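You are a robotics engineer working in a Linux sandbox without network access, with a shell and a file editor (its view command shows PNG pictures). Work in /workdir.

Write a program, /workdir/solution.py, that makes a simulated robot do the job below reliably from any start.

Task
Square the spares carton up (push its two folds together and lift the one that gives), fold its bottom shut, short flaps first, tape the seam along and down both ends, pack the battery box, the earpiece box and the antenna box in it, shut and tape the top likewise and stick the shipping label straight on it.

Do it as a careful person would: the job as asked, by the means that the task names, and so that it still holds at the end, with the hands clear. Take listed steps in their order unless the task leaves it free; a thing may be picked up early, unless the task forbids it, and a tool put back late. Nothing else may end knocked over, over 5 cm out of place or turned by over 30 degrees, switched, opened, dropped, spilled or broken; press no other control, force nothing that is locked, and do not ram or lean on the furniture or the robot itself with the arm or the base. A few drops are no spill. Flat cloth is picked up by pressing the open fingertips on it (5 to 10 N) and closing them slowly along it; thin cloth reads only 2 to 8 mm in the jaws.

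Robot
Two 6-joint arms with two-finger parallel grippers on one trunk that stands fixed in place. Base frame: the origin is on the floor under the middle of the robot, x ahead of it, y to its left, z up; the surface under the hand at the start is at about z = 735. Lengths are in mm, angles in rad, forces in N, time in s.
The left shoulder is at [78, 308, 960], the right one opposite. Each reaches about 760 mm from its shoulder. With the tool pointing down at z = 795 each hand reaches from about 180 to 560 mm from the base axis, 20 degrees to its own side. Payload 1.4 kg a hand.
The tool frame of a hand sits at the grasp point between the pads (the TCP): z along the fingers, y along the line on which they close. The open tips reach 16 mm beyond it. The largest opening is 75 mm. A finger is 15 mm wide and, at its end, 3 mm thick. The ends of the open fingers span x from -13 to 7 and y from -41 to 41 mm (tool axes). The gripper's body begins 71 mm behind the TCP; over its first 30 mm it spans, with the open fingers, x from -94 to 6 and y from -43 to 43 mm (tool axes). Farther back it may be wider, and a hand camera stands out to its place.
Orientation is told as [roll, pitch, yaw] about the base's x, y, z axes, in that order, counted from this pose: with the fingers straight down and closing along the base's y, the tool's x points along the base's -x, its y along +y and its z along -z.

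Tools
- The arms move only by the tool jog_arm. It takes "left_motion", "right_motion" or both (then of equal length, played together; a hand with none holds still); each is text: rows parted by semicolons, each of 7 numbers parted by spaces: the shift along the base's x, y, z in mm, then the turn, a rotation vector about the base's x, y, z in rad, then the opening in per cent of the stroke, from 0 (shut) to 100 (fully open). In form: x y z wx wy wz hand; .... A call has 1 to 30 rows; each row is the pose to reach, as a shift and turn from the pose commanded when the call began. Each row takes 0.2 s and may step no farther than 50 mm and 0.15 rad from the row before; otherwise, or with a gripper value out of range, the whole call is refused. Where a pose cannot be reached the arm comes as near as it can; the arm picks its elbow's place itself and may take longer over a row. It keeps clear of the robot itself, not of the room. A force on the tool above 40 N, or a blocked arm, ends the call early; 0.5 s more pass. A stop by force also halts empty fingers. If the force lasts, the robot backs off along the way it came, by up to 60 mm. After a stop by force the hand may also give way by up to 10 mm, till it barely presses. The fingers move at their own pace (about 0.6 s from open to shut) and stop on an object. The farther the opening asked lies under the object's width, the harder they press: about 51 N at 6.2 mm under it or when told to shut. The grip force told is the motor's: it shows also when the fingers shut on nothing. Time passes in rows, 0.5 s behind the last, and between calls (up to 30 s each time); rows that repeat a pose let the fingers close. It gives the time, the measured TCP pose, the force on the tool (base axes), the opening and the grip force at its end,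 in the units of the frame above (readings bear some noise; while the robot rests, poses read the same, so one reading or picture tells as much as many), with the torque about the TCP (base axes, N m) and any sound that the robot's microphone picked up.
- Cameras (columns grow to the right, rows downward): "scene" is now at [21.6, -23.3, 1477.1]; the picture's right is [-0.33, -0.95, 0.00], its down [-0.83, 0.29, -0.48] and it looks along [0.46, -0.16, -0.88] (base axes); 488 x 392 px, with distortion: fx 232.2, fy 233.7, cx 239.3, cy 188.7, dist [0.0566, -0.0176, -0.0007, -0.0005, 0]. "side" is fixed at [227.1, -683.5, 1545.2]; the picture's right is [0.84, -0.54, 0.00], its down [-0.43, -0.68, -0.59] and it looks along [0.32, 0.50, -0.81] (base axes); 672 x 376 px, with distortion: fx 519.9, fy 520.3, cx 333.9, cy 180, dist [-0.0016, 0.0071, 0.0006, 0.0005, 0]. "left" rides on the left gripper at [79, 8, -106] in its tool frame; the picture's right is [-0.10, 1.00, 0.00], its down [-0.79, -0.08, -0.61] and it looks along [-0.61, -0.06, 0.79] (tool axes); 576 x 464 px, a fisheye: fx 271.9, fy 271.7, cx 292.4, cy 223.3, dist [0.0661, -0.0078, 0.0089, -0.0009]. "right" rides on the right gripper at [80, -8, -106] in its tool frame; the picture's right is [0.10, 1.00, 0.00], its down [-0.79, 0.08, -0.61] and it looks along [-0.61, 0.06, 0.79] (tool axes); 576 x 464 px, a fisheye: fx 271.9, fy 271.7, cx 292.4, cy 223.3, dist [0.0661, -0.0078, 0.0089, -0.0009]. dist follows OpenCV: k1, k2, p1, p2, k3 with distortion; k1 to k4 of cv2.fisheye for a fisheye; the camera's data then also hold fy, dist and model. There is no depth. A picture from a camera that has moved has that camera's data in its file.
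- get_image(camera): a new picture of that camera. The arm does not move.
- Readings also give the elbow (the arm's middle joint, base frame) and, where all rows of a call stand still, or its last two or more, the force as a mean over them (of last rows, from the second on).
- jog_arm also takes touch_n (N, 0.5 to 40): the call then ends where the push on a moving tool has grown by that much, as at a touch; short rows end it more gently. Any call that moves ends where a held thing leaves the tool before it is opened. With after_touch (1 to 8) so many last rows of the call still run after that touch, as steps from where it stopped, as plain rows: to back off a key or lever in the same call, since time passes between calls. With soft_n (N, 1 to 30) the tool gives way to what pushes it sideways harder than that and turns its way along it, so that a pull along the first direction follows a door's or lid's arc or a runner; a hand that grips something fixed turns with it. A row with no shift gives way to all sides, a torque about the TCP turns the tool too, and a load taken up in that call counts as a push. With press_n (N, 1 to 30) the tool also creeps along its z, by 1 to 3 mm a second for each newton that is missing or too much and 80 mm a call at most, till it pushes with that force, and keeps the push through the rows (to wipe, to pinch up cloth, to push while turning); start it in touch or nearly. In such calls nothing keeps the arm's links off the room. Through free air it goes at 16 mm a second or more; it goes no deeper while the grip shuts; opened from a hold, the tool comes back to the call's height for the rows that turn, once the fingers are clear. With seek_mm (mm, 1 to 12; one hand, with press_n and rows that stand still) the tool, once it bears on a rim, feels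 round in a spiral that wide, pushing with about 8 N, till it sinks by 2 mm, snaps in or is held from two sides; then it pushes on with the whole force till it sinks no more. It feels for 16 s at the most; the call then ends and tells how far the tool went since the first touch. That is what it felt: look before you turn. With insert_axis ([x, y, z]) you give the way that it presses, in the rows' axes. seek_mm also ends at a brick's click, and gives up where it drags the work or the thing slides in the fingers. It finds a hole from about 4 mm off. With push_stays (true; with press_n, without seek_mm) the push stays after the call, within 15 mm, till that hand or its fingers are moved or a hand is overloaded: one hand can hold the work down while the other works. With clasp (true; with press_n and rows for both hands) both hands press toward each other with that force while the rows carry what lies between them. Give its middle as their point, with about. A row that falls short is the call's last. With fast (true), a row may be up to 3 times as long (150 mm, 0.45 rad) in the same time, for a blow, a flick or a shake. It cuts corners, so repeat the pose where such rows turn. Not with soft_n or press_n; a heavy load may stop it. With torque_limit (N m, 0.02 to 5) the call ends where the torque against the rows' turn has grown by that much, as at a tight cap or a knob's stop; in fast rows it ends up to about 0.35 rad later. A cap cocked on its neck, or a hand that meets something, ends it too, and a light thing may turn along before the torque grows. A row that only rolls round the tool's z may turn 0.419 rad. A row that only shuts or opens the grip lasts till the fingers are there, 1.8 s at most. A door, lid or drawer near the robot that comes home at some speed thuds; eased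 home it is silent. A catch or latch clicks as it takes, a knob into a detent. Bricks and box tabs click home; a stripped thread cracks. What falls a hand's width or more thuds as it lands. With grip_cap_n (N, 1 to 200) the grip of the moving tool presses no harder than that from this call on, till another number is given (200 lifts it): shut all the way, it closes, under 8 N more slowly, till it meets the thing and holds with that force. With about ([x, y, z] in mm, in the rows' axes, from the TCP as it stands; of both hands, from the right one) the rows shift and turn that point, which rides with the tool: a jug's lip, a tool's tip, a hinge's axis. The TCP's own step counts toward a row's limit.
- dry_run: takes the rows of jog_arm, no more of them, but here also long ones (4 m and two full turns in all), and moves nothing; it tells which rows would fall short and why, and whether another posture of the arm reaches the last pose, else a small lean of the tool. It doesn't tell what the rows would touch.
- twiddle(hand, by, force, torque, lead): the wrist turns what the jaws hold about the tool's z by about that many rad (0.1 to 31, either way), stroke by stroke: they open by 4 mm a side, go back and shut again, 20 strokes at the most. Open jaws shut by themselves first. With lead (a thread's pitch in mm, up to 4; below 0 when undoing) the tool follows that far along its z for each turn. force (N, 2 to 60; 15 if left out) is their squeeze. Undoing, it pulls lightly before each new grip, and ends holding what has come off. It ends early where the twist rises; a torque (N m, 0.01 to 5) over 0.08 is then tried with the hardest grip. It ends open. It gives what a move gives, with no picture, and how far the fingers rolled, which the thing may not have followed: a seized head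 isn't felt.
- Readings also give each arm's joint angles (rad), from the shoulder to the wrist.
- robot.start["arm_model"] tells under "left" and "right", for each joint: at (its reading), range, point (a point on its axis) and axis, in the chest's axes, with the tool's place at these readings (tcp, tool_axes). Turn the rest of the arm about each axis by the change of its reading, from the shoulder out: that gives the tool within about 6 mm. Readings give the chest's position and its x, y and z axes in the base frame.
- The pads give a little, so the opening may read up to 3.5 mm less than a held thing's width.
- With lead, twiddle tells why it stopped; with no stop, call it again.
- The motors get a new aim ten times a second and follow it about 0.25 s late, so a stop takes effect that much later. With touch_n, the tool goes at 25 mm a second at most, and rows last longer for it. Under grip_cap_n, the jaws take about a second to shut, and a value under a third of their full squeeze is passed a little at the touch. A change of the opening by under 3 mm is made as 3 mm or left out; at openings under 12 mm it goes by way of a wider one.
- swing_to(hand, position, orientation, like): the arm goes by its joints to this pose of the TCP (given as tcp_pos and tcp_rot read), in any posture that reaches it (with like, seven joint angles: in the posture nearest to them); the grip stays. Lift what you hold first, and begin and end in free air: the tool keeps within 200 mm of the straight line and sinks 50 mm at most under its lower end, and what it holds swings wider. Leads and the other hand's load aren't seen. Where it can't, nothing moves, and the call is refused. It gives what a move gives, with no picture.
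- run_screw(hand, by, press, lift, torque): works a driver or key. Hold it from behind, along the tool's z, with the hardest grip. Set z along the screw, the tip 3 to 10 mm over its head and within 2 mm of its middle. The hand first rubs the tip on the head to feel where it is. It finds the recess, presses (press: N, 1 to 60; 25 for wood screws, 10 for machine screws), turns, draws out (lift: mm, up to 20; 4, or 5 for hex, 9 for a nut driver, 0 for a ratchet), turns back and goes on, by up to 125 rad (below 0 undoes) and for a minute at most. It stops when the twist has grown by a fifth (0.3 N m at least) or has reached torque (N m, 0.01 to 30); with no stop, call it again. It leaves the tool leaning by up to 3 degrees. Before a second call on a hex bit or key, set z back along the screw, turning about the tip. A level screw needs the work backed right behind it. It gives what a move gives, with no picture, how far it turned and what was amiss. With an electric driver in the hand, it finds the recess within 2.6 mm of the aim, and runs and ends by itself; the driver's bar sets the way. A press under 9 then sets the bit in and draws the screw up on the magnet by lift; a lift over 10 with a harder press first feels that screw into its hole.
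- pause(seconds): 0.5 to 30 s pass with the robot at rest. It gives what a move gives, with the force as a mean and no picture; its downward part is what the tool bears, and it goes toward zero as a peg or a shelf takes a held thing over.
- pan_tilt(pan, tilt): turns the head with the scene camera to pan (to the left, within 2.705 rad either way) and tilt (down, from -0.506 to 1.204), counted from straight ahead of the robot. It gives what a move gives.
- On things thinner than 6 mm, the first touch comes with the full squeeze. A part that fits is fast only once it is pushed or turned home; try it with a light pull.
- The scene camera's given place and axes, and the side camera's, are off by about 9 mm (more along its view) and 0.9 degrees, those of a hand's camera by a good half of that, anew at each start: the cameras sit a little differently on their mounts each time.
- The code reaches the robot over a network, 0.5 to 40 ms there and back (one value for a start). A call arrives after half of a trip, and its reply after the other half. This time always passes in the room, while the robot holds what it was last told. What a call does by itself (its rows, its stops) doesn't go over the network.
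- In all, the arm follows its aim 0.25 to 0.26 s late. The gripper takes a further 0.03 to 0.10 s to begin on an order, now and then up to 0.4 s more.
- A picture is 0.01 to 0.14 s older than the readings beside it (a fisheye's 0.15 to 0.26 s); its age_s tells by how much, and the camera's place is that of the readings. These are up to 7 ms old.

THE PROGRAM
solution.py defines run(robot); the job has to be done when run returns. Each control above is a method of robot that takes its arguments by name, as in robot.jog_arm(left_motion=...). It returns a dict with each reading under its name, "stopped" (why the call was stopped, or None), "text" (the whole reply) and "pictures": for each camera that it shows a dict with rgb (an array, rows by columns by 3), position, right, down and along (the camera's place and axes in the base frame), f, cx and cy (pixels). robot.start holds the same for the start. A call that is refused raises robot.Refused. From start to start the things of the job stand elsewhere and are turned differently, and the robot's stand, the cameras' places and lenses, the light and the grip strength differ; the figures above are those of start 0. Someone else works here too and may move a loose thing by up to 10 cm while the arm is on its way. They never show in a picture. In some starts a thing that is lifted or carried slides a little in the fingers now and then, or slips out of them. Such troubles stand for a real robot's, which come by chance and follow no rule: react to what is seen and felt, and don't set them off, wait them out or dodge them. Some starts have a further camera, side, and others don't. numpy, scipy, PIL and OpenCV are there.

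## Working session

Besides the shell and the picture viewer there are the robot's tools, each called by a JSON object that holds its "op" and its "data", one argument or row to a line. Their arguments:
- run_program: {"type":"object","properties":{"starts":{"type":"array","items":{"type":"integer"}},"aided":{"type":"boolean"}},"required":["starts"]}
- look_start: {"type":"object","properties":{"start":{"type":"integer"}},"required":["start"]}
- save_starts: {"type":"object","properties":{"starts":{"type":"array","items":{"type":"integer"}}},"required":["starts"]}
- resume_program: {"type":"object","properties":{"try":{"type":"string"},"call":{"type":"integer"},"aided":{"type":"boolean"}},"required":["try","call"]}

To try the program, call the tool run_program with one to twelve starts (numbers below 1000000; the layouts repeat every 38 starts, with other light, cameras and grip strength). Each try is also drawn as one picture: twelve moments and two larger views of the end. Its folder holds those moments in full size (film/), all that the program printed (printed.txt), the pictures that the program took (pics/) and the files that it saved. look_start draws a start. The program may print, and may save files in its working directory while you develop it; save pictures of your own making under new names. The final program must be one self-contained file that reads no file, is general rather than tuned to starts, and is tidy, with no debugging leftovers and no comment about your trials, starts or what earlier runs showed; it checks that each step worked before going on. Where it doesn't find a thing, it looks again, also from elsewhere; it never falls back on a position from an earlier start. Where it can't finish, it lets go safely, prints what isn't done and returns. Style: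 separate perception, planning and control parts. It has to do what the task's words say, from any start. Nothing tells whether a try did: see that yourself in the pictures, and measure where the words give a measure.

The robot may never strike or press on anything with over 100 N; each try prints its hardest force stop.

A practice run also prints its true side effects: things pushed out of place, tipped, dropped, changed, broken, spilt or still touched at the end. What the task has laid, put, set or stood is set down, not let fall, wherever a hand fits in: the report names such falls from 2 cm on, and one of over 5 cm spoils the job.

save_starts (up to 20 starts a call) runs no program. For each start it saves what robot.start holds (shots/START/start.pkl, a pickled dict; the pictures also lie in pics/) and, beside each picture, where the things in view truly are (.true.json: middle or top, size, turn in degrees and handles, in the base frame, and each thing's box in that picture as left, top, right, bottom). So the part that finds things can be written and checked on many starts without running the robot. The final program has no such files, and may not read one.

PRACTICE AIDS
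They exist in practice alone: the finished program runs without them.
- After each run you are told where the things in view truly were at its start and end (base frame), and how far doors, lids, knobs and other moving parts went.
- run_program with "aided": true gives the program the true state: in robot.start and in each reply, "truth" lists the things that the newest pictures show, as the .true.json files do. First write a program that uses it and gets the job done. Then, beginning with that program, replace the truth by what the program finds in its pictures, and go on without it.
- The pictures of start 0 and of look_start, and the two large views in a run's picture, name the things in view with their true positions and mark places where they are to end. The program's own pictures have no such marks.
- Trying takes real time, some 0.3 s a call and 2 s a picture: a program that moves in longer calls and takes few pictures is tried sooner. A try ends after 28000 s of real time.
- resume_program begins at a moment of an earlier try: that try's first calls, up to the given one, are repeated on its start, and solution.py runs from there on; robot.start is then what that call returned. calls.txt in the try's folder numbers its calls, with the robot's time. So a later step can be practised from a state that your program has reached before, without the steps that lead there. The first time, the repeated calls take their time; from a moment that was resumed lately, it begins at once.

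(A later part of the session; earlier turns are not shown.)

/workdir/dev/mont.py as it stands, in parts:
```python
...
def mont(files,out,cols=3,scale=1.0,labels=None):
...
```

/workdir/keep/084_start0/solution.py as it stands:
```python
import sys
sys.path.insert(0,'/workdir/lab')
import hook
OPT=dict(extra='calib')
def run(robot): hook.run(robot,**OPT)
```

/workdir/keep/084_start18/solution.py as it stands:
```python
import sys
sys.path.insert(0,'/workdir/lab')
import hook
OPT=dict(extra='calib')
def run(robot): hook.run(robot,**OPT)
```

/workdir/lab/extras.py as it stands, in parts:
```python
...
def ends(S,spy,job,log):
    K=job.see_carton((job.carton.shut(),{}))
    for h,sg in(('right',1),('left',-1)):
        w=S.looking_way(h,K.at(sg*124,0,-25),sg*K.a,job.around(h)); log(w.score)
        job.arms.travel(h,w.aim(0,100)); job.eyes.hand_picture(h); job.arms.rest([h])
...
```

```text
truly, at the start (base frame, mm): spares carton middle [450.0, -145.0, 737.0], turned -90.0 degrees; battery box middle [317.0, 175.0, 749.0], turned -114.0 degrees; spares carton inside top [405.0, -145.0, 823.0], turned -90.0 degrees; earpiece box middle [499.0, 41.0, 751.0], turned -142.0 degrees; antenna box middle [459.0, 160.0, 748.0], turned 20.0 degrees; shipping label middle [600.0, 100.0, 810.0], turned -90.0 degrees; spares carton left bottom flap middle [360.0, -110.0, 744.0], turned to 0.0 degrees (shut 90.0, open 0.0); spares carton front bottom flap middle [356.0, -145.0, 737.0], turned to 0.0 degrees (shut 90.0, open 0.0); spares carton left wall middle [450.0, -110.0, 744.0], turned to 2.0 degrees (shut 90.0, open 0.0); spares carton back bottom flap middle [356.0, -315.0, 747.0], turned to 0.0 degrees (shut 90.0, open 0.0); label feeder middle [626.0, 100.0, 772.0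], turned -90.0 degrees; spares carton right bottom flap middle [360.0, -350.0, 740.0], turned to -0.0 degrees (shut 90.0, open 0.0); spares carton left top flap middle [540.0, -110.0, 744.0], turned to 0.0 degrees (shut 90.0, open 0.0); spares carton back wall middle [450.0, -315.0, 747.0], turned to 178.0 degrees (shut 90.0, open 0.0); spares carton front top flap middle [544.0, -145.0, 737.0], turned to 0.0 degrees (shut 90.0, open 0.0); spares carton right wall middle [450.0, -350.0, 740.0], turned to 2.0 degrees (shut 90.0, open 0.0)
truly, at the end (base frame, mm): spares carton middle [545.0, -106.0, 787.0], turned -42.0 degrees; battery box middle [454.0, -217.0, 755.0], turned -45.0 degrees; spares carton inside top [486.0, -170.0, 743.0], turned -42.0 degrees; earpiece box middle [537.0, -137.0, 757.0], turned 138.0 degrees; antenna box middle [501.0, -188.0, 754.0], turned -41.0 degrees; shipping label middle [517.0, -139.0, 840.0], turned -133.0 degrees; red tape gun middle [462.0, -568.0, 764.0], turned 11.0 degrees; spares carton back wall middle [427.0, -233.0, 787.0], turned to 89.4 degrees (shut 90.0, open 0.0); spares carton back top flap middle [456.0, -201.0, 838.0], turned to 90.2 degrees (shut 90.0, open 0.0); spares carton right top flap middle [544.0, -222.0, 834.0], turned to 89.9 degrees (shut 90.0, open 0.0)
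truly, parts that move: spares carton left bottom flap turns from 90 (shut) to 0 (open) degrees: 0 at the start, -1.5 to 149.1 on the way, 89.7 at the end; spares carton front bottom flap turns from 90 (shut) to 0 (open) degrees: 0 at the start, -0.8 to 90.3 on the way, 90 at the end; spares carton left wall turns from 90 (shut) to 0 (open) degrees: 2 at the start, 2 to 135 on the way, 90.6 at the end; spares carton back bottom flap turns from 90 (shut) to 0 (open) degrees: 0 at the start, -11.1 to 90.3 on the way, 90 at the end; spares carton right bottom flap turns from 90 (shut) to 0 (open) degrees: -0 at the start, -0 to 150.6 on the way, 89.7 at the end; spares carton left top flap turns from 90 (shut) to 0 (open) degrees: 0 at the start, 0 to 147 on the way, 89.9 at the end; spares carton back wall turns from 90 (shut) to 0 (open) degrees: 178 at the start, 45 to 178 on the way, 89.4 at the end; spares carton front top flap turns from 90 (shut) to 0 (open) degrees: 0 at the start, -2 to 90.3 on the way, 89.9 at the end

start 2020: the program ran to its end; ended at 1156 s after 610 calls; force stops 0; side effects: none; picture: runs/128_start2020/film.png
truly, at the start (base frame, mm): spares carton middle [471.0, -204.0, 737.0], turned -91.0 degrees; battery box middle [416.0, 49.0, 749.0], turned 176.0 degrees; spares carton inside top [427.0, -203.0, 823.0], turned -91.0 degrees; earpiece box middle [546.0, -18.0, 751.0], turned 176.0 degrees; antenna box middle [567.0, 146.0, 748.0], turned -29.0 degrees; shipping label middle [679.0, 94.0, 810.0], turned -89.0 degrees; spares carton left bottom flap middle [382.0, -167.0, 744.0], turned to 0.0 degrees (shut 90.0, open 0.0); spares carton front bottom flap middle [377.0, -202.0, 737.0], turned to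 0.0 degrees (shut 90.0, open 0.0); spares carton left wall middle [472.0, -169.0, 744.0], turned to 2.0 degrees (shut 90.0, open 0.0); spares carton back bottom flap middle [374.0, -372.0, 747.0], turned to 0.0 degrees (shut 90.0, open 0.0); spares carton back wall middle [468.0, -374.0, 747.0], turned to 178.0 degrees (shut 90.0, open 0.0); spares carton left top flap middle [562.0, -171.0, 744.0], turned to 0.0 degrees (shut 90.0, open 0.0); spares carton front top flap middle [565.0, -206.0, 737.0], turned to 0.0 degrees (shut 90.0, open 0.0); spares carton back top flap middle [561.0, -376.0, 747.0], turned to 0.0 degrees (shut 90.0, open 0.0)
truly, at the end (base frame, mm): spares carton middle [544.0, -129.0, 787.0], turned -43.0 degrees; battery box middle [454.0, -245.0, 755.0], turned 137.0 degrees; spares carton inside top [484.0, -192.0, 743.0], turned -43.0 degrees; earpiece box middle [533.0, -159.0, 757.0], turned 140.0 degrees; antenna box middle [482.0, -196.0, 755.0], turned -41.0 degrees; shipping label middle [520.0, -161.0, 840.0], turned -134.0 degrees; red tape gun middle [553.0, -570.0, 764.0], turned 0.0 degrees; spares carton back wall middle [429.0, -259.0, 787.0], turned to 92.3 degrees (shut 90.0, open 0.0); spares carton back top flap middle [459.0, -228.0, 838.0], turned to 90.2 degrees (shut 90.0, open 0.0); spares carton right top flap middle [543.0, -249.0, 833.0], turned to 91.1 degrees (shut 90.0, open 0.0); spares carton right wall middle [575.0, -278.0, 787.0], turned to 87.7 degrees (shut 90.0, open 0.0); spares carton back bottom flap middle [459.0, -228.0, 737.0], turned to 90.0 degrees (shut 90.0, open 0.0)
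truly, parts that move: spares carton left bottom flap turns from 90 (shut) to 0 (open) degrees: 0 at the start, 0 to 147.1 on the way, 89.7 at the end; spares carton front bottom flap turns from 90 (shut) to 0 (open) degrees: 0 at the start, -0.3 to 90.3 on the way, 90 at the end; spares carton left wall turns from 90 (shut) to 0 (open) degrees: 2 at the start, 2 to 132.8 on the way, 87.7 at the end; spares carton back bottom flap turns from 90 (shut) to 0 (open) degrees: 0 at the start, -10.5 to 90.3 on the way, 90 at the end; spares carton back wall turns from 90 (shut) to 0 (open) degrees: 178 at the start, 47.2 to 178 on the way, 92.3 at the end; spares carton left top flap turns from 90 (shut) to 0 (open) degrees: 0 at the start, 0 to 146.9 on the way, 90 at the end; spares carton front top flap turns from 90 (shut) to 0 (open) degrees: 0 at the start, -1.8 to 90.3 on the way, 90.3 at the end; spares carton back top flap turns from 90 (shut) to 0 (open) degrees: 0 at the start, -2.3 to 90.3 on the way, 90.2 at the end
Trouble: the battery box is not between the fingers.

start 2021: the program ran to its end; ended at 1104 s after 560 calls; force stops 0; side effects: none; picture: runs/128_start2021/film.png
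truly, at the start (base frame, mm): spares carton middle [516.0, -115.0, 737.0], turned -98.0 degrees; battery box middle [405.0, 62.0, 749.0], turned -1.0 degrees; spares carton inside top [472.0, -109.0, 823.0], turned -98.0 degrees; earpiece box middle [508.0, 115.0, 751.0], turned -28.0 degrees; antenna box middle [386.0, 197.0, 748.0], turned 42.0 degrees; shipping label middle [688.0, 81.0, 810.0], turned -109.0 degrees; spares carton front bottom flap middle [423.0, -103.0, 737.0], turned to 0.0 degrees (shut 90.0, open 0.0); spares carton left bottom flap middle [431.0, -68.0, 744.0], turned to 0.0 degrees (shut 90.0, open 0.0); spares carton back bottom flap middle [401.0, -271.0, 747.0], turned to 0.0 degrees (shut 90.0, open 0.0); spares carton right bottom flap middle [400.0, -307.0, 740.0], turned to -0.0 degrees (shut 90.0, open 0.0); spares carton left wall middle [521.0, -80.0, 744.0], turned to 2.0 degrees (shut 90.0, open 0.0); spares carton back wall middle [494.0, -283.0, 747.0], turned to 178.0 degrees (shut 90.0, open 0.0); spares carton right wall middle [489.0, -319.0, 740.0], turned to 2.0 degrees (shut 90.0, open 0.0); spares carton left top flap middle [610.0, -92.0, 744.0], turned to 0.0 degrees (shut 90.0, open 0.0); spares carton front top flap middle [609.0, -127.0, 737.0], turned to 0.0 degrees (shut 90.0, open 0.0); spares carton back top flap middle [587.0, -296.0, 747.0], turned to 0.0 degrees (shut 90.0, open 0.0)
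truly, at the end (base frame, mm): spares carton middle [540.0, -105.0, 787.0], turned -44.0 degrees; battery box middle [450.0, -221.0, 755.0], turned -44.0 degrees; spares carton inside top [480.0, -167.0, 743.0], turned -44.0 degrees; earpiece box middle [536.0, -138.0, 757.0], turned -44.0 degrees; antenna box middle [481.0, -174.0, 755.0], turned -42.0 degrees; shipping label middle [512.0, -137.0, 840.0], turned -134.0 degrees; spares carton back wall middle [425.0, -235.0, 787.0], turned to 92.3 degrees (shut 90.0, open 0.0); spares carton back top flap middle [455.0, -204.0, 838.0], turned to 90.2 degrees (shut 90.0, open 0.0); red tape gun middle [616.0, -547.0, 764.0], turned 7.0 degrees; spares carton right top flap middle [538.0, -225.0, 833.0], turned to 90.9 degrees (shut 90.0, open 0.0)
truly, parts that move: spares carton front bottom flap turns from 90 (shut) to 0 (open) degrees: 0 at the start, -0.3 to 90.3 on the way, 90 at the end; spares carton left bottom flap turns from 90 (shut) to 0 (open) degrees: 0 at the start, -0.3 to 146 on the way, 89.7 at the end; spares carton back bottom flap turns from 90 (shut) to 0 (open) degrees: 0 at the start, -10.9 to 90.3 on the way, 90 at the end; spares carton right bottom flap turns from 90 (shut) to 0 (open) degrees: -0 at the start, -0 to 147.5 on the way, 89.7 at the end; spares carton left wall turns from 90 (shut) to 0 (open) degrees: 2 at the start, 2 to 135 on the way, 87.7 at the end; spares carton back wall turns from 90 (shut) to 0 (open) degrees: 178 at the start, 45 to 178 on the way, 92.3 at the end; spares carton right wall turns from 90 (shut) to 0 (open) degrees: 2 at the start, 2 to 135 on the way, 87.7 at the end; spares carton left top flap turns from 90 (shut) to 0 (open) degrees: 0 at the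 start, 0 to 148.3 on the way, 90.3 at the end
Trouble: the earpiece box is not between the fingers.

start 2022: the program ran to its end; ended at 1036 s after 546 calls; force stops 0; side effects: none; picture: runs/128_start2022/film.png
truly, at the start (base frame, mm): spares carton middle [450.0, -195.0, 737.0], turned -90.0 degrees; battery box middle [331.0, 51.0, 749.0], turned -3.0 degrees; spares carton inside top [405.0, -195.0, 823.0], turned -90.0 degrees; earpiece box middle [438.0, 29.0, 751.0], turned 89.0 degrees; antenna box middle [401.0, 153.0, 748.0], turned -157.0 degrees; shipping label middle [600.0, 50.0, 810.0], turned -90.0 degrees; spares carton back bottom flap middle [356.0, -365.0, 747.0], turned to 0.0 degrees (shut 90.0, open 0.0); spares carton front bottom flap middle [356.0, -195.0, 737.0], turned to 0.0 degrees (shut 90.0, open 0.0); spares carton back wall middle [450.0, -365.0, 747.0], turned to 178.0 degrees (shut 90.0, open 0.0); spares carton left bottom flap middle [360.0, -160.0, 744.0], turned to 0.0 degrees (shut 90.0, open 0.0); spares carton left wall middle [450.0, -160.0, 744.0], turned to 2.0 degrees (shut 90.0, open 0.0); spares carton back top flap middle [544.0, -365.0, 747.0], turned to 0.0 degrees (shut 90.0, open 0.0); spares carton front top flap middle [544.0, -195.0, 737.0], turned to 0.0 degrees (shut 90.0, open 0.0); spares carton left top flap middle [540.0, -160.0, 744.0], turned to 0.0 degrees (shut 90.0, open 0.0); label feeder middle [626.0, 50.0, 772.0], turned -90.0 degrees; red tape gun middle [464.0, -616.0, 764.0], turned 10.0 degrees
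truly, at the end (base frame, mm): spares carton middle [539.0, -124.0, 787.0], turned -43.0 degrees; battery box middle [447.0, -238.0, 755.0], turned -43.0 degrees; spares carton inside top [480.0, -188.0, 743.0], turned -43.0 degrees; earpiece box middle [528.0, -151.0, 757.0], turned 137.0 degrees; antenna box middle [478.0, -192.0, 755.0], turned 138.0 degrees; shipping label middle [516.0, -153.0, 840.0], turned -134.0 degrees; red tape gun middle [464.0, -616.0, 764.0], turned 10.0 degrees; spares carton back wall middle [422.0, -252.0, 787.0], turned to 90.7 degrees (shut 90.0, open 0.0); spares carton back top flap middle [451.0, -221.0, 838.0], turned to 90.3 degrees (shut 90.0, open 0.0); spares carton right top flap middle [537.0, -242.0, 833.0], turned to 91.4 degrees (shut 90.0, open 0.0); spares carton right wall middle [569.0, -271.0, 787.0], turned to 89.3 degrees (shut 90.0, open 0.0); spares carton back bottom flap middle [451.0, -221.0, 737.0], turned to 90.0 degrees (shut 90.0, open 0.0)
truly, parts that move: spares carton back bottom flap turns from 90 (shut) to 0 (open) degrees: 0 at the start, -11.5 to 90.3 on the way, 90 at the end; spares carton front bottom flap turns from 90 (shut) to 0 (open) degrees: 0 at the start, -0.3 to 90.3 on the way, 90 at the end; spares carton back wall turns from 90 (shut) to 0 (open) degrees: 178 at the start, 45 to 178 on the way, 90.7 at the end; spares carton left bottom flap turns from 90 (shut) to 0 (open) degrees: 0 at the start, -0.3 to 147.3 on the way, 89.7 at the end; spares carton left wall turns from 90 (shut) to 0 (open) degrees: 2 at the start, 2 to 135 on the way, 89.3 at the end; spares carton back top flap turns from 90 (shut) to 0 (open) degrees: 0 at the start, -2.8 to 90.3 on the way, 90.3 at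 the end; spares carton front top flap turns from 90 (shut) to 0 (open) degrees: 0 at the start, -1.8 to 90.3 on the way, 90.3 at the end; spares carton left top flap turns from 90 (shut) to 0 (open) degrees: 0 at the start, 0 to 146.7 on the way, 90.5 at the end

start 2023: the program ran to its end; ended at 1109 s after 564 calls; force stops 0; side effects: none; picture: runs/128_start2023/film.png
truly, at the start (base frame, mm): spares carton middle [425.0, -102.0, 737.0], turned -66.0 degrees; battery box middle [307.0, 153.0, 749.0], turned -84.0 degrees; spares carton inside top [385.0, -121.0, 823.0], turned -66.0 degrees; earpiece box middle [513.0, 145.0, 751.0], turned 52.0 degrees; antenna box middle [500.0, 250.0, 748.0], turned 180.0 degrees; shipping label middle [639.0, 117.0, 810.0], turned -74.0 degrees; spares carton left bottom flap middle [329.0, -107.0, 744.0], turned to 0.0 degrees (shut 90.0, open 0.0); spares carton front bottom flap middle [340.0, -141.0, 737.0], turned to 0.0 degrees (shut 90.0, open 0.0); spares carton left wall middle [411.0, -70.0, 744.0], turned to 2.0 degrees (shut 90.0, open 0.0); spares carton left top flap middle [493.0, -33.0, 744.0], turned to 0.0 degrees (shut 90.0, open 0.0); spares carton back bottom flap middle [410.0, -296.0, 747.0], turned to 0.0 degrees (shut 90.0, open 0.0); spares carton back wall middle [496.0, -257.0, 747.0], turned to 178.0 degrees (shut 90.0, open 0.0); spares carton right bottom flap middle [428.0, -326.0, 740.0], turned to -0.0 degrees (shut 90.0, open 0.0); spares carton front top flap middle [511.0, -63.0, 737.0], turned to 0.0 degrees (shut 90.0, open 0.0); label feeder middle [664.0, 124.0, 772.0], turned -74.0 degrees; spares carton right wall middle [510.0, -289.0, 740.0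], turned to 2.0 degrees (shut 90.0, open 0.0)
truly, at the end (base frame, mm): spares carton middle [543.0, -91.0, 787.0], turned -43.0 degrees; battery box middle [454.0, -208.0, 755.0], turned -43.0 degrees; spares carton inside top [483.0, -155.0, 743.0], turned -43.0 degrees; earpiece box middle [538.0, -127.0, 757.0], turned -39.0 degrees; antenna box middle [489.0, -161.0, 755.0], turned 140.0 degrees; shipping label middle [526.0, -126.0, 840.0], turned -133.0 degrees; red tape gun middle [510.0, -483.0, 764.0], turned 20.0 degrees; spares carton back wall middle [429.0, -223.0, 787.0], turned to 92.3 degrees (shut 90.0, open 0.0); spares carton back top flap middle [458.0, -191.0, 838.0], turned to 90.2 degrees (shut 90.0, open 0.0); spares carton right top flap middle [542.0, -212.0, 833.0], turned to 91.0 degrees (shut 90.0, open 0.0)
truly, parts that move: spares carton left bottom flap turns from 90 (shut) to 0 (open) degrees: 0 at the start, -0.3 to 150.2 on the way, 89.7 at the end; spares carton front bottom flap turns from 90 (shut) to 0 (open) degrees: 0 at the start, -0.3 to 90.3 on the way, 90 at the end; spares carton left wall turns from 90 (shut) to 0 (open) degrees: 2 at the start, 2 to 135 on the way, 87.7 at the end; spares carton left top flap turns from 90 (shut) to 0 (open) degrees: 0 at the start, 0 to 151.3 on the way, 92.3 at the end; spares carton back bottom flap turns from 90 (shut) to 0 (open) degrees: 0 at the start, -11.1 to 90.3 on the way, 90 at the end; spares carton back wall turns from 90 (shut) to 0 (open) degrees: 178 at the start, 45 to 178 on the way, 92.3 at the end; spares carton right bottom flap turns from 90 (shut) to 0 (open) degrees: -0 at the start, -0 to 148.8 on the way, 89.7 at the end; spares carton front top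 flap turns from 90 (shut) to 0 (open) degrees: 0 at the start, -2.9 to 90.3 on the way, 90.3 at the end

start 2044: the program ran to its end; ended at 1216 s after 642 calls; force stops 0; side effects: none; picture: runs/128_start2044/film.png
truly, at the start (base frame, mm): spares carton middle [378.0, -159.0, 737.0], turned -68.0 degrees; battery box middle [296.0, 177.0, 749.0], turned -69.0 degrees; spares carton inside top [336.0, -175.0, 823.0], turned -68.0 degrees; earpiece box middle [503.0, 55.0, 751.0], turned -156.0 degrees; antenna box middle [541.0, 181.0, 748.0], turned -9.0 degrees; shipping label middle [608.0, 64.0, 810.0], turned -104.0 degrees; spares carton left bottom flap middle [281.0, -159.0, 744.0], turned to 0.0 degrees (shut 90.0, open 0.0); spares carton front bottom flap middle [290.0, -193.0, 737.0], turned to 0.0 degrees (shut 90.0, open 0.0); spares carton left wall middle [365.0, -126.0, 744.0], turned to 2.0 degrees (shut 90.0, open 0.0); spares carton back bottom flap middle [353.0, -351.0, 747.0], turned to 0.0 degrees (shut 90.0, open 0.0); spares carton back wall middle [440.0, -317.0, 747.0], turned to 178.0 degrees (shut 90.0, open 0.0); spares carton left top flap middle [448.0, -93.0, 744.0], turned to 0.0 degrees (shut 90.0, open 0.0); spares carton front top flap middle [465.0, -124.0, 737.0], turned to 0.0 degrees (shut 90.0, open 0.0); spares carton back top flap middle [527.0, -282.0, 747.0], turned to 0.0 degrees (shut 90.0, open 0.0); red tape gun middle [532.0, -525.0, 764.0], turned 27.0 degrees
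truly, at the end (base frame, mm): spares carton middle [538.0, -106.0, 787.0], turned -43.0 degrees; battery box middle [449.0, -222.0, 755.0], turned -43.0 degrees; spares carton inside top [479.0, -169.0, 743.0], turned -43.0 degrees; earpiece box middle [535.0, -141.0, 757.0], turned 137.0 degrees; antenna box middle [478.0, -172.0, 755.0], turned -41.0 degrees; shipping label middle [512.0, -140.0, 840.0], turned -134.0 degrees; red tape gun middle [538.0, -526.0, 764.0], turned 29.0 degrees; spares carton back wall middle [424.0, -237.0, 787.0], turned to 92.3 degrees (shut 90.0, open 0.0); spares carton back top flap middle [453.0, -205.0, 838.0], turned to 90.2 degrees (shut 90.0, open 0.0); spares carton right top flap middle [537.0, -226.0, 834.0], turned to 90.1 degrees (shut 90.0, open 0.0); spares carton right wall middle [570.0, -255.0, 787.0], turned to 87.7 degrees (shut 90.0, open 0.0)
truly, parts that move: spares carton left bottom flap turns from 90 (shut) to 0 (open) degrees: 0 at the start, -1.2 to 151.6 on the way, 89.7 at the end; spares carton front bottom flap turns from 90 (shut) to 0 (open) degrees: 0 at the start, -0.1 to 90.3 on the way, 90 at the end; spares carton left wall turns from 90 (shut) to 0 (open) degrees: 2 at the start, 2 to 135 on the way, 87.7 at the end; spares carton back bottom flap turns from 90 (shut) to 0 (open) degrees: 0 at the start, -10.2 to 90.3 on the way, 90 at the end; spares carton back wall turns from 90 (shut) to 0 (open) degrees: 178 at the start, 45 to 178 on the way, 92.3 at the end; spares carton left top flap turns from 90 (shut) to 0 (open) degrees: 0 at the start, 0 to 150.4 on the way, 91.2 at the end; spares carton front top flap turns from 90 (shut) to 0 (open) degrees: 0 at the start, -1.9 to 90.3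 on the way, 90.3 at the end; spares carton back top flap turns from 90 (shut) to 0 (open) degrees: 0 at the start, -3.1 to 90.3 on the way, 90.2 at the end
Trouble: the earpiece box is not between the fingers.
```

```bash
cd /workdir && ls runs | grep '^128' && ls runs/128_start2013 runs/128_start2013/film && ls runs/128_start2013/pics | tail -8 && mkdir -p keep && cp solution.py keep/solution_128.py && wc -l solution.py && cat lab/mont.py
```

```text
128_start2013
128_start2014
128_start2015
128_start2016
128_start2017
128_start2018
128_start2019
128_start2020
128_start2021
128_start2022
128_start2023
128_start2044
runs/128_start2013:
calls.txt
film
film.png
pics
printed.txt
solution.py

runs/128_start2013/film:
00_0s.png
01_229s.png
02_422s.png
03_555s.png
04_599s.png
05_673s.png
06_836s.png
07_868s.png
08_883s.png
09_938s.png
10_982s.png
11_1016s.png
545_scene.json
545_scene.png
554_scene.json
554_scene.png
556_right.json
556_right.png
564_scene.json
564_scene.png
3066 solution.py
import sys,cv2,numpy as np
def mont(files,out,cols=3,scale=1.0,labels=None):
    ims=[cv2.imread(f) if isinstance(f,str) else f for f in files]
    ims=[cv2.resize(i,None,fx=scale,fy=scale,interpolation=cv2.INTER_AREA if scale<1 else cv2.INTER_CUBIC) for i in ims]
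    h=max(i.shape[0] for i in ims); w=max(i.shape[1] for i in ims)
    rows=(len(ims)+cols-1)//cols
    M=np.zeros((rows*h,cols*w,3),np.uint8)
    for k,i in enumerate(ims):
        y,x=k//cols*h,k%cols*w
        M[y:y+i.shape[0],x:x+i.shape[1]]=i
        t=labels[k] if labels else (files[k].split('/')[-1][:-4] if isinstance(files[k],str) else str(k))
        cv2.putText(M,t,(x+4,y+14),cv2.FONT_HERSHEY_SIMPLEX,0.5,(0,0,0),3)
        cv2.putText(M,t,(x+4,y+14),cv2.FONT_HERSHEY_SIMPLEX,0.5,(0,255,255),1)
    cv2.imwrite(out,M)
if __name__=='__main__':
    mont(sys.argv[4:],sys.argv[1],int(sys.argv[2]),float(sys.argv[3]))
```

View /workdir/runs/128_start2013/film.png

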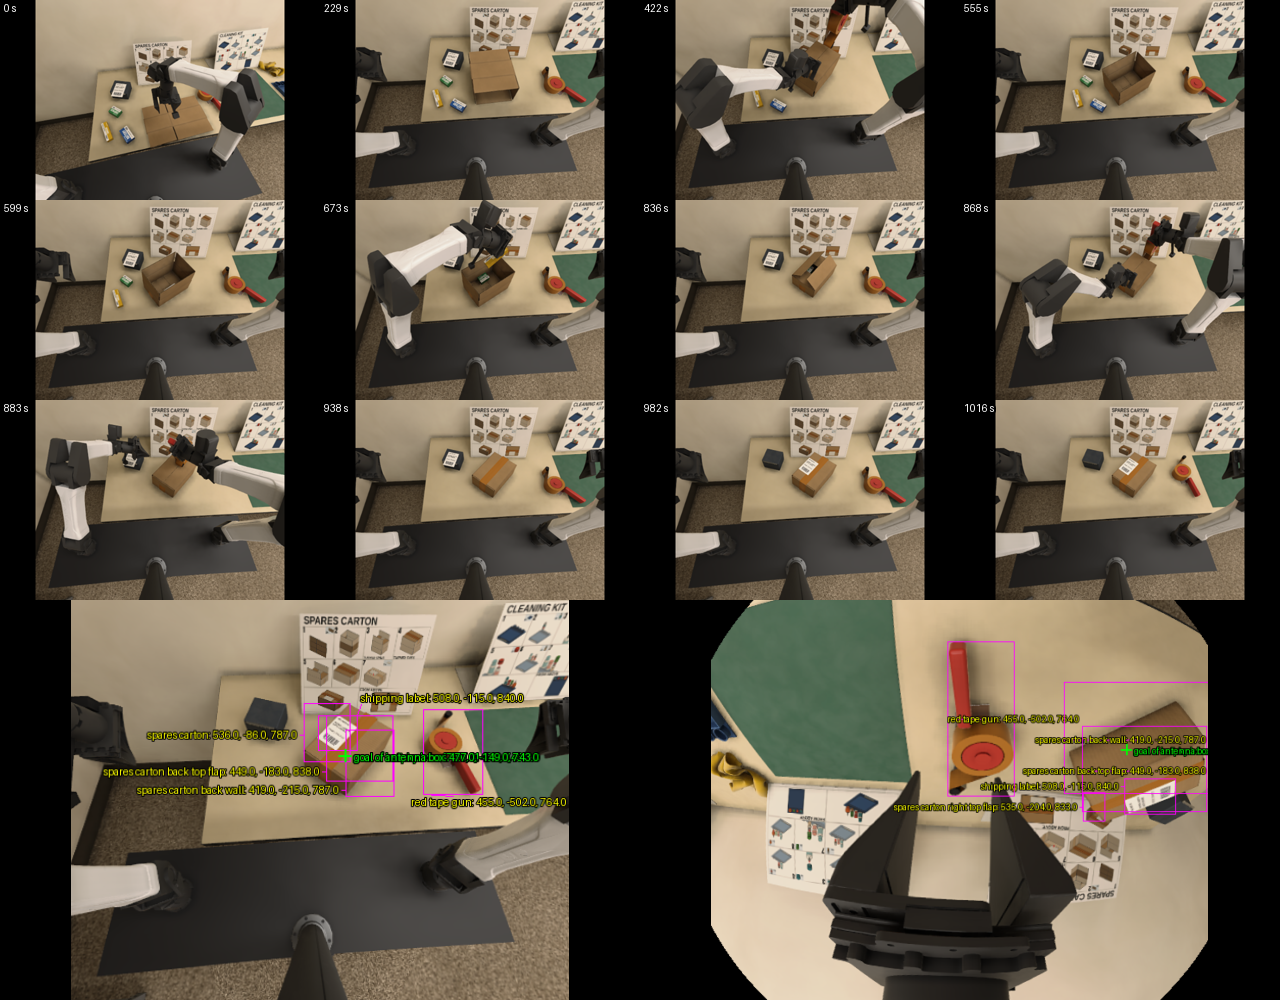

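```bash
cd /workdir && python3 -c "
import cv2
i=cv2.imread('runs/128_start2013/film.png');print(i.shape)
i=cv2.imread('runs/128_start2013/film/11_1016s.png');print(i.shape)
"; cat runs/128_start2013/printed.txt | tail -30; ls runs/128_start2013/pics | grep png | tr '\n' ' '
```

```text
(1000, 1280, 3)
(400, 640, 3)
000_left.png 000_right.png 000_scene.png 000_side.png 007_scene.png 009_scene.png 011_scene.png 012_scene.png 013_scene.png 014_scene.png 015_scene.png 017_left.png 020_left.png 022_left.png 024_left.png 027_left.png 029_left.png 031_left.png 033_left.png 036_left.png 038_left.png 041_scene.png 043_scene.png 045_right.png 048_right.png 050_right.png 053_right.png 055_right.png 057_right.png 060_right.png 062_right.png 065_right.png 067_right.png 070_scene.png 072_scene.png 073_scene.png 074_scene.png 075_scene.png 076_scene.png 077_scene.png 079_right.png 089_scene.png 090_scene.png 091_scene.png 092_scene.png 093_scene.png 096_left.png 104_scene.png 105_scene.png 106_scene.png 107_scene.png 111_scene.png 123_scene.png 124_scene.png 125_scene.png 126_scene.png 130_scene.png 163_scene.png 164_scene.png 173_scene.png 174_scene.png 186_scene.png 198_scene.png 207_scene.png 218_scene.png 229_scene.png 230_scene.png 231_scene.png 233_right.png 239_scene.png 244_scene.png 245_scene.png 249_scene.png 251_scene.png 253_scene.png 257_scene.png 262_scene.png 286_scene.png 287_scene.png 289_right.png 291_scene.png 292_scene.png 295_scene.png 305_scene.png 306_scene.png 335_scene.png 336_scene.png 337_scene.png 338_scene.png 339_scene.png 340_scene.png 342_left.png 347_scene.png 348_scene.png 357_left.png 359_scene.png 360_scene.png 361_scene.png 363_left.png 368_scene.png 369_scene.png 394_left.png 396_scene.png 397_scene.png 399_left.png 404_scene.png 405_scene.png 414_left.png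 416_scene.png 426_scene.png 436_scene.png 444_scene.png 454_scene.png 464_scene.png 465_scene.png 466_scene.png 468_right.png 474_scene.png 479_scene.png 480_scene.png 484_scene.png 486_scene.png 488_scene.png 492_scene.png 497_scene.png 523_scene.png 524_scene.png 526_right.png 528_scene.png 529_scene.png 530_scene.png 544_scene.png 545_scene.png 554_scene.png 556_right.png 564_scene.png 
```

```bash
cd /workdir && export OMP_NUM_THREADS=1 PYTHONPATH=$PYTHONPATH:lab:tmp && cat > tmp/ends.py <<'E'
import sys,glob,cv2,numpy as np
from mont import mont
run=sys.argv[1]
ims=[];lab=[];ims2=[]
for d in sorted(glob.glob(f'runs/{run}_start*')):
    f=sorted(glob.glob(d+'/pics/*_scene.png'))[-1]
    i=cv2.imread(f)
    ims.append(i[70:220,170:370]);lab.append(d.split('start')[-1])
mont(ims,'tmp/ends.png',4,2.4,lab)
E
python3 tmp/ends.py 128
```

```text
(no output)
```

View /workdir/tmp/ends.png

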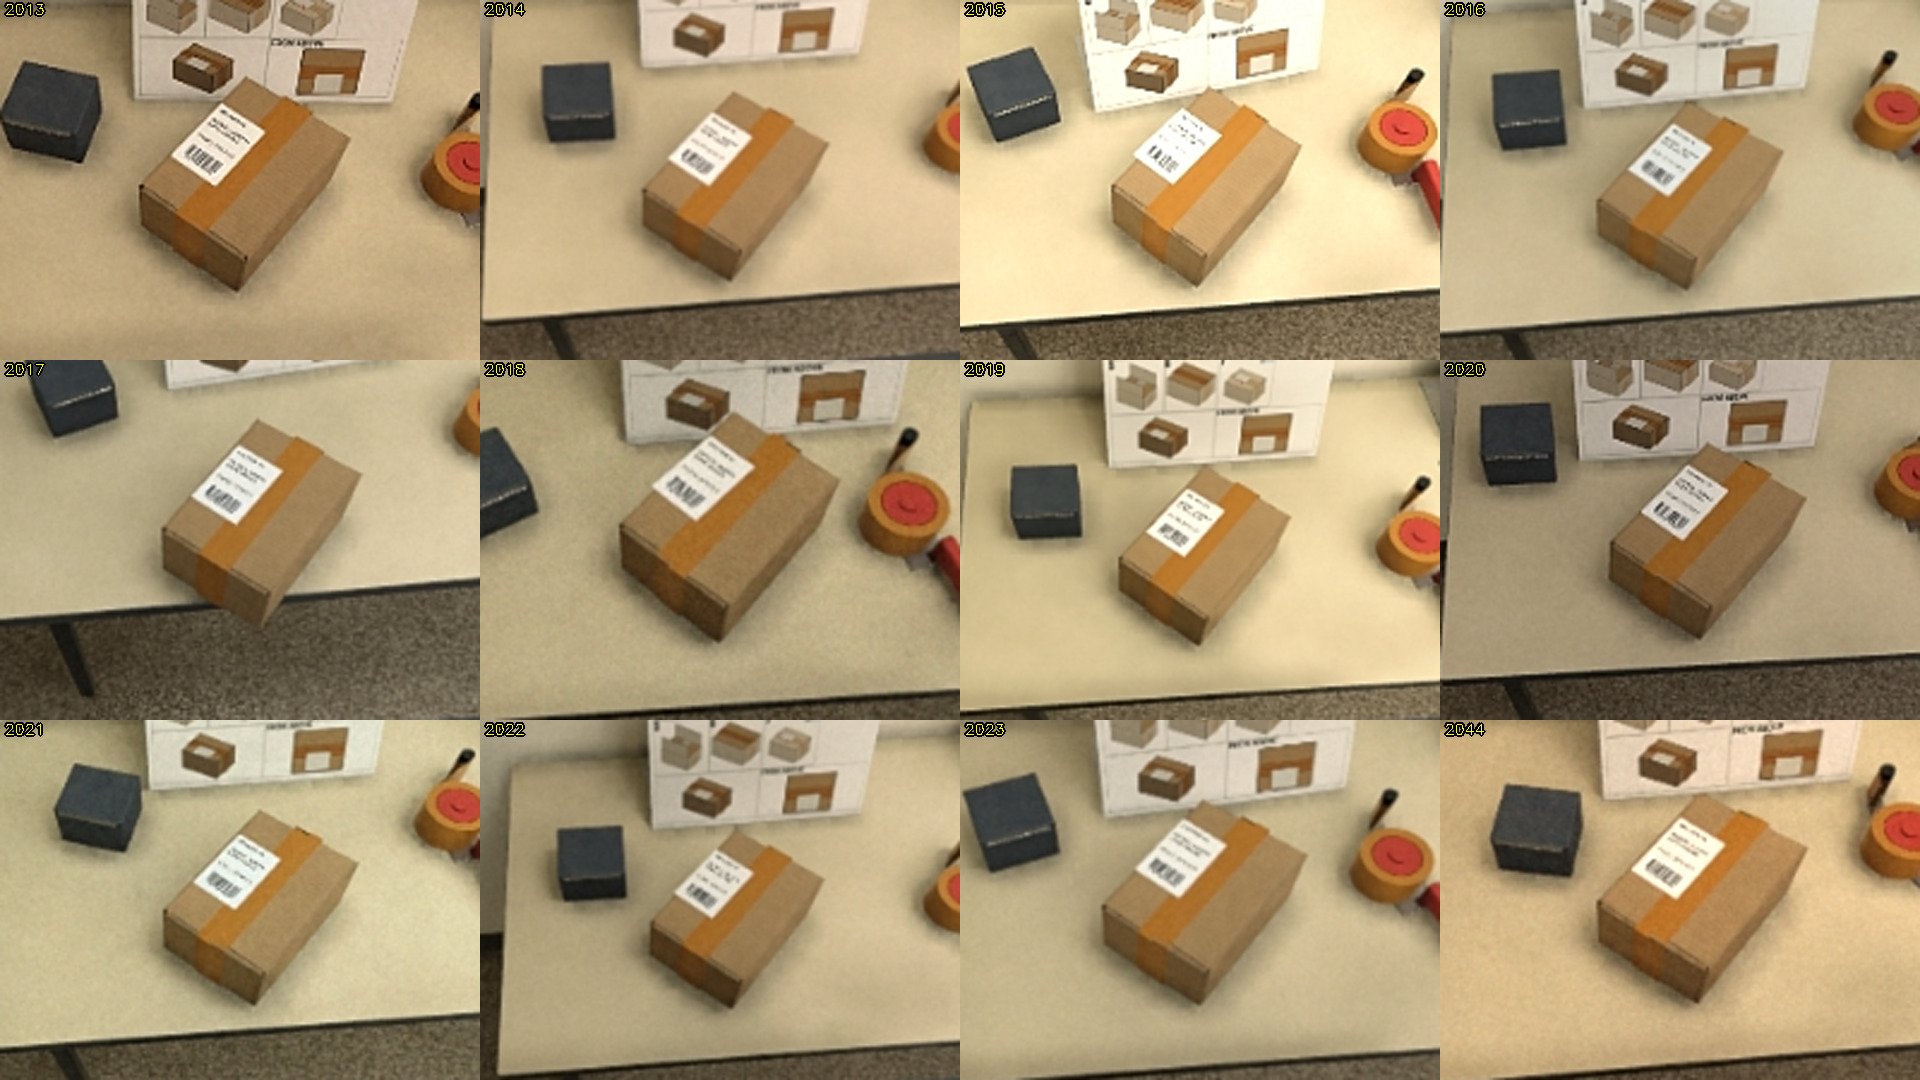

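```bash
cd /workdir && export OMP_NUM_THREADS=1 PYTHONPATH=$PYTHONPATH:lab:tmp && cat > tmp/ends2.py <<'E'
import sys,glob,cv2,numpy as np
from mont import mont
run=sys.argv[1]
for name,k in (('far_top',-1),('far_top2',-2)):
    ims=[];lab=[]
    for d in sorted(glob.glob(f'runs/{run}_start*')):
        f=sorted(glob.glob(d+'/pics/*_right.png'))[k]
        i=cv2.imread(f)
        ims.append(i);lab.append(d.split('start')[-1]+' '+f.split('/')[-1][:3])
    mont(ims,f'tmp/{name}.png',4,0.83,lab)
E
python3 tmp/ends2.py 128; for d in runs/128_start*; do echo $d $(ls $d/pics | grep right.png | tail -6 | tr '\n' ' '); cat $d/printed.txt; done
```

```text
runs/128_start2013 079_right.png 233_right.png 289_right.png 468_right.png 526_right.png 556_right.png
runs/128_start2014 079_right.png 262_right.png 325_right.png 529_right.png 586_right.png 616_right.png
runs/128_start2015 079_right.png 258_right.png 316_right.png 495_right.png 552_right.png 582_right.png
runs/128_start2016 079_right.png 253_right.png 310_right.png 522_right.png 579_right.png 609_right.png
Trouble: the battery box is not where it was.
runs/128_start2017 326_right.png 330_right.png 390_right.png 624_right.png 681_right.png 711_right.png
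Trouble: the earpiece box is not between the fingers.
runs/128_start2018 078_right.png 249_right.png 307_right.png 497_right.png 554_right.png 584_right.png
Trouble: the antenna box is not between the fingers.
runs/128_start2019 080_right.png 253_right.png 310_right.png 505_right.png 561_right.png 591_right.png
runs/128_start2020 079_right.png 243_right.png 299_right.png 550_right.png 605_right.png 635_right.png
Trouble: the battery box is not between the fingers.
runs/128_start2021 079_right.png 242_right.png 297_right.png 497_right.png 554_right.png 584_right.png
Trouble: the earpiece box is not between the fingers.
runs/128_start2022 078_right.png 243_right.png 300_right.png 484_right.png 541_right.png 571_right.png
runs/128_start2023 078_right.png 246_right.png 306_right.png 502_right.png 558_right.png 588_right.png
runs/128_start2044 502_right.png 513_right.png 571_right.png 583_right.png 639_right.png 669_right.png
Trouble: the earpiece box is not between the fingers.
```

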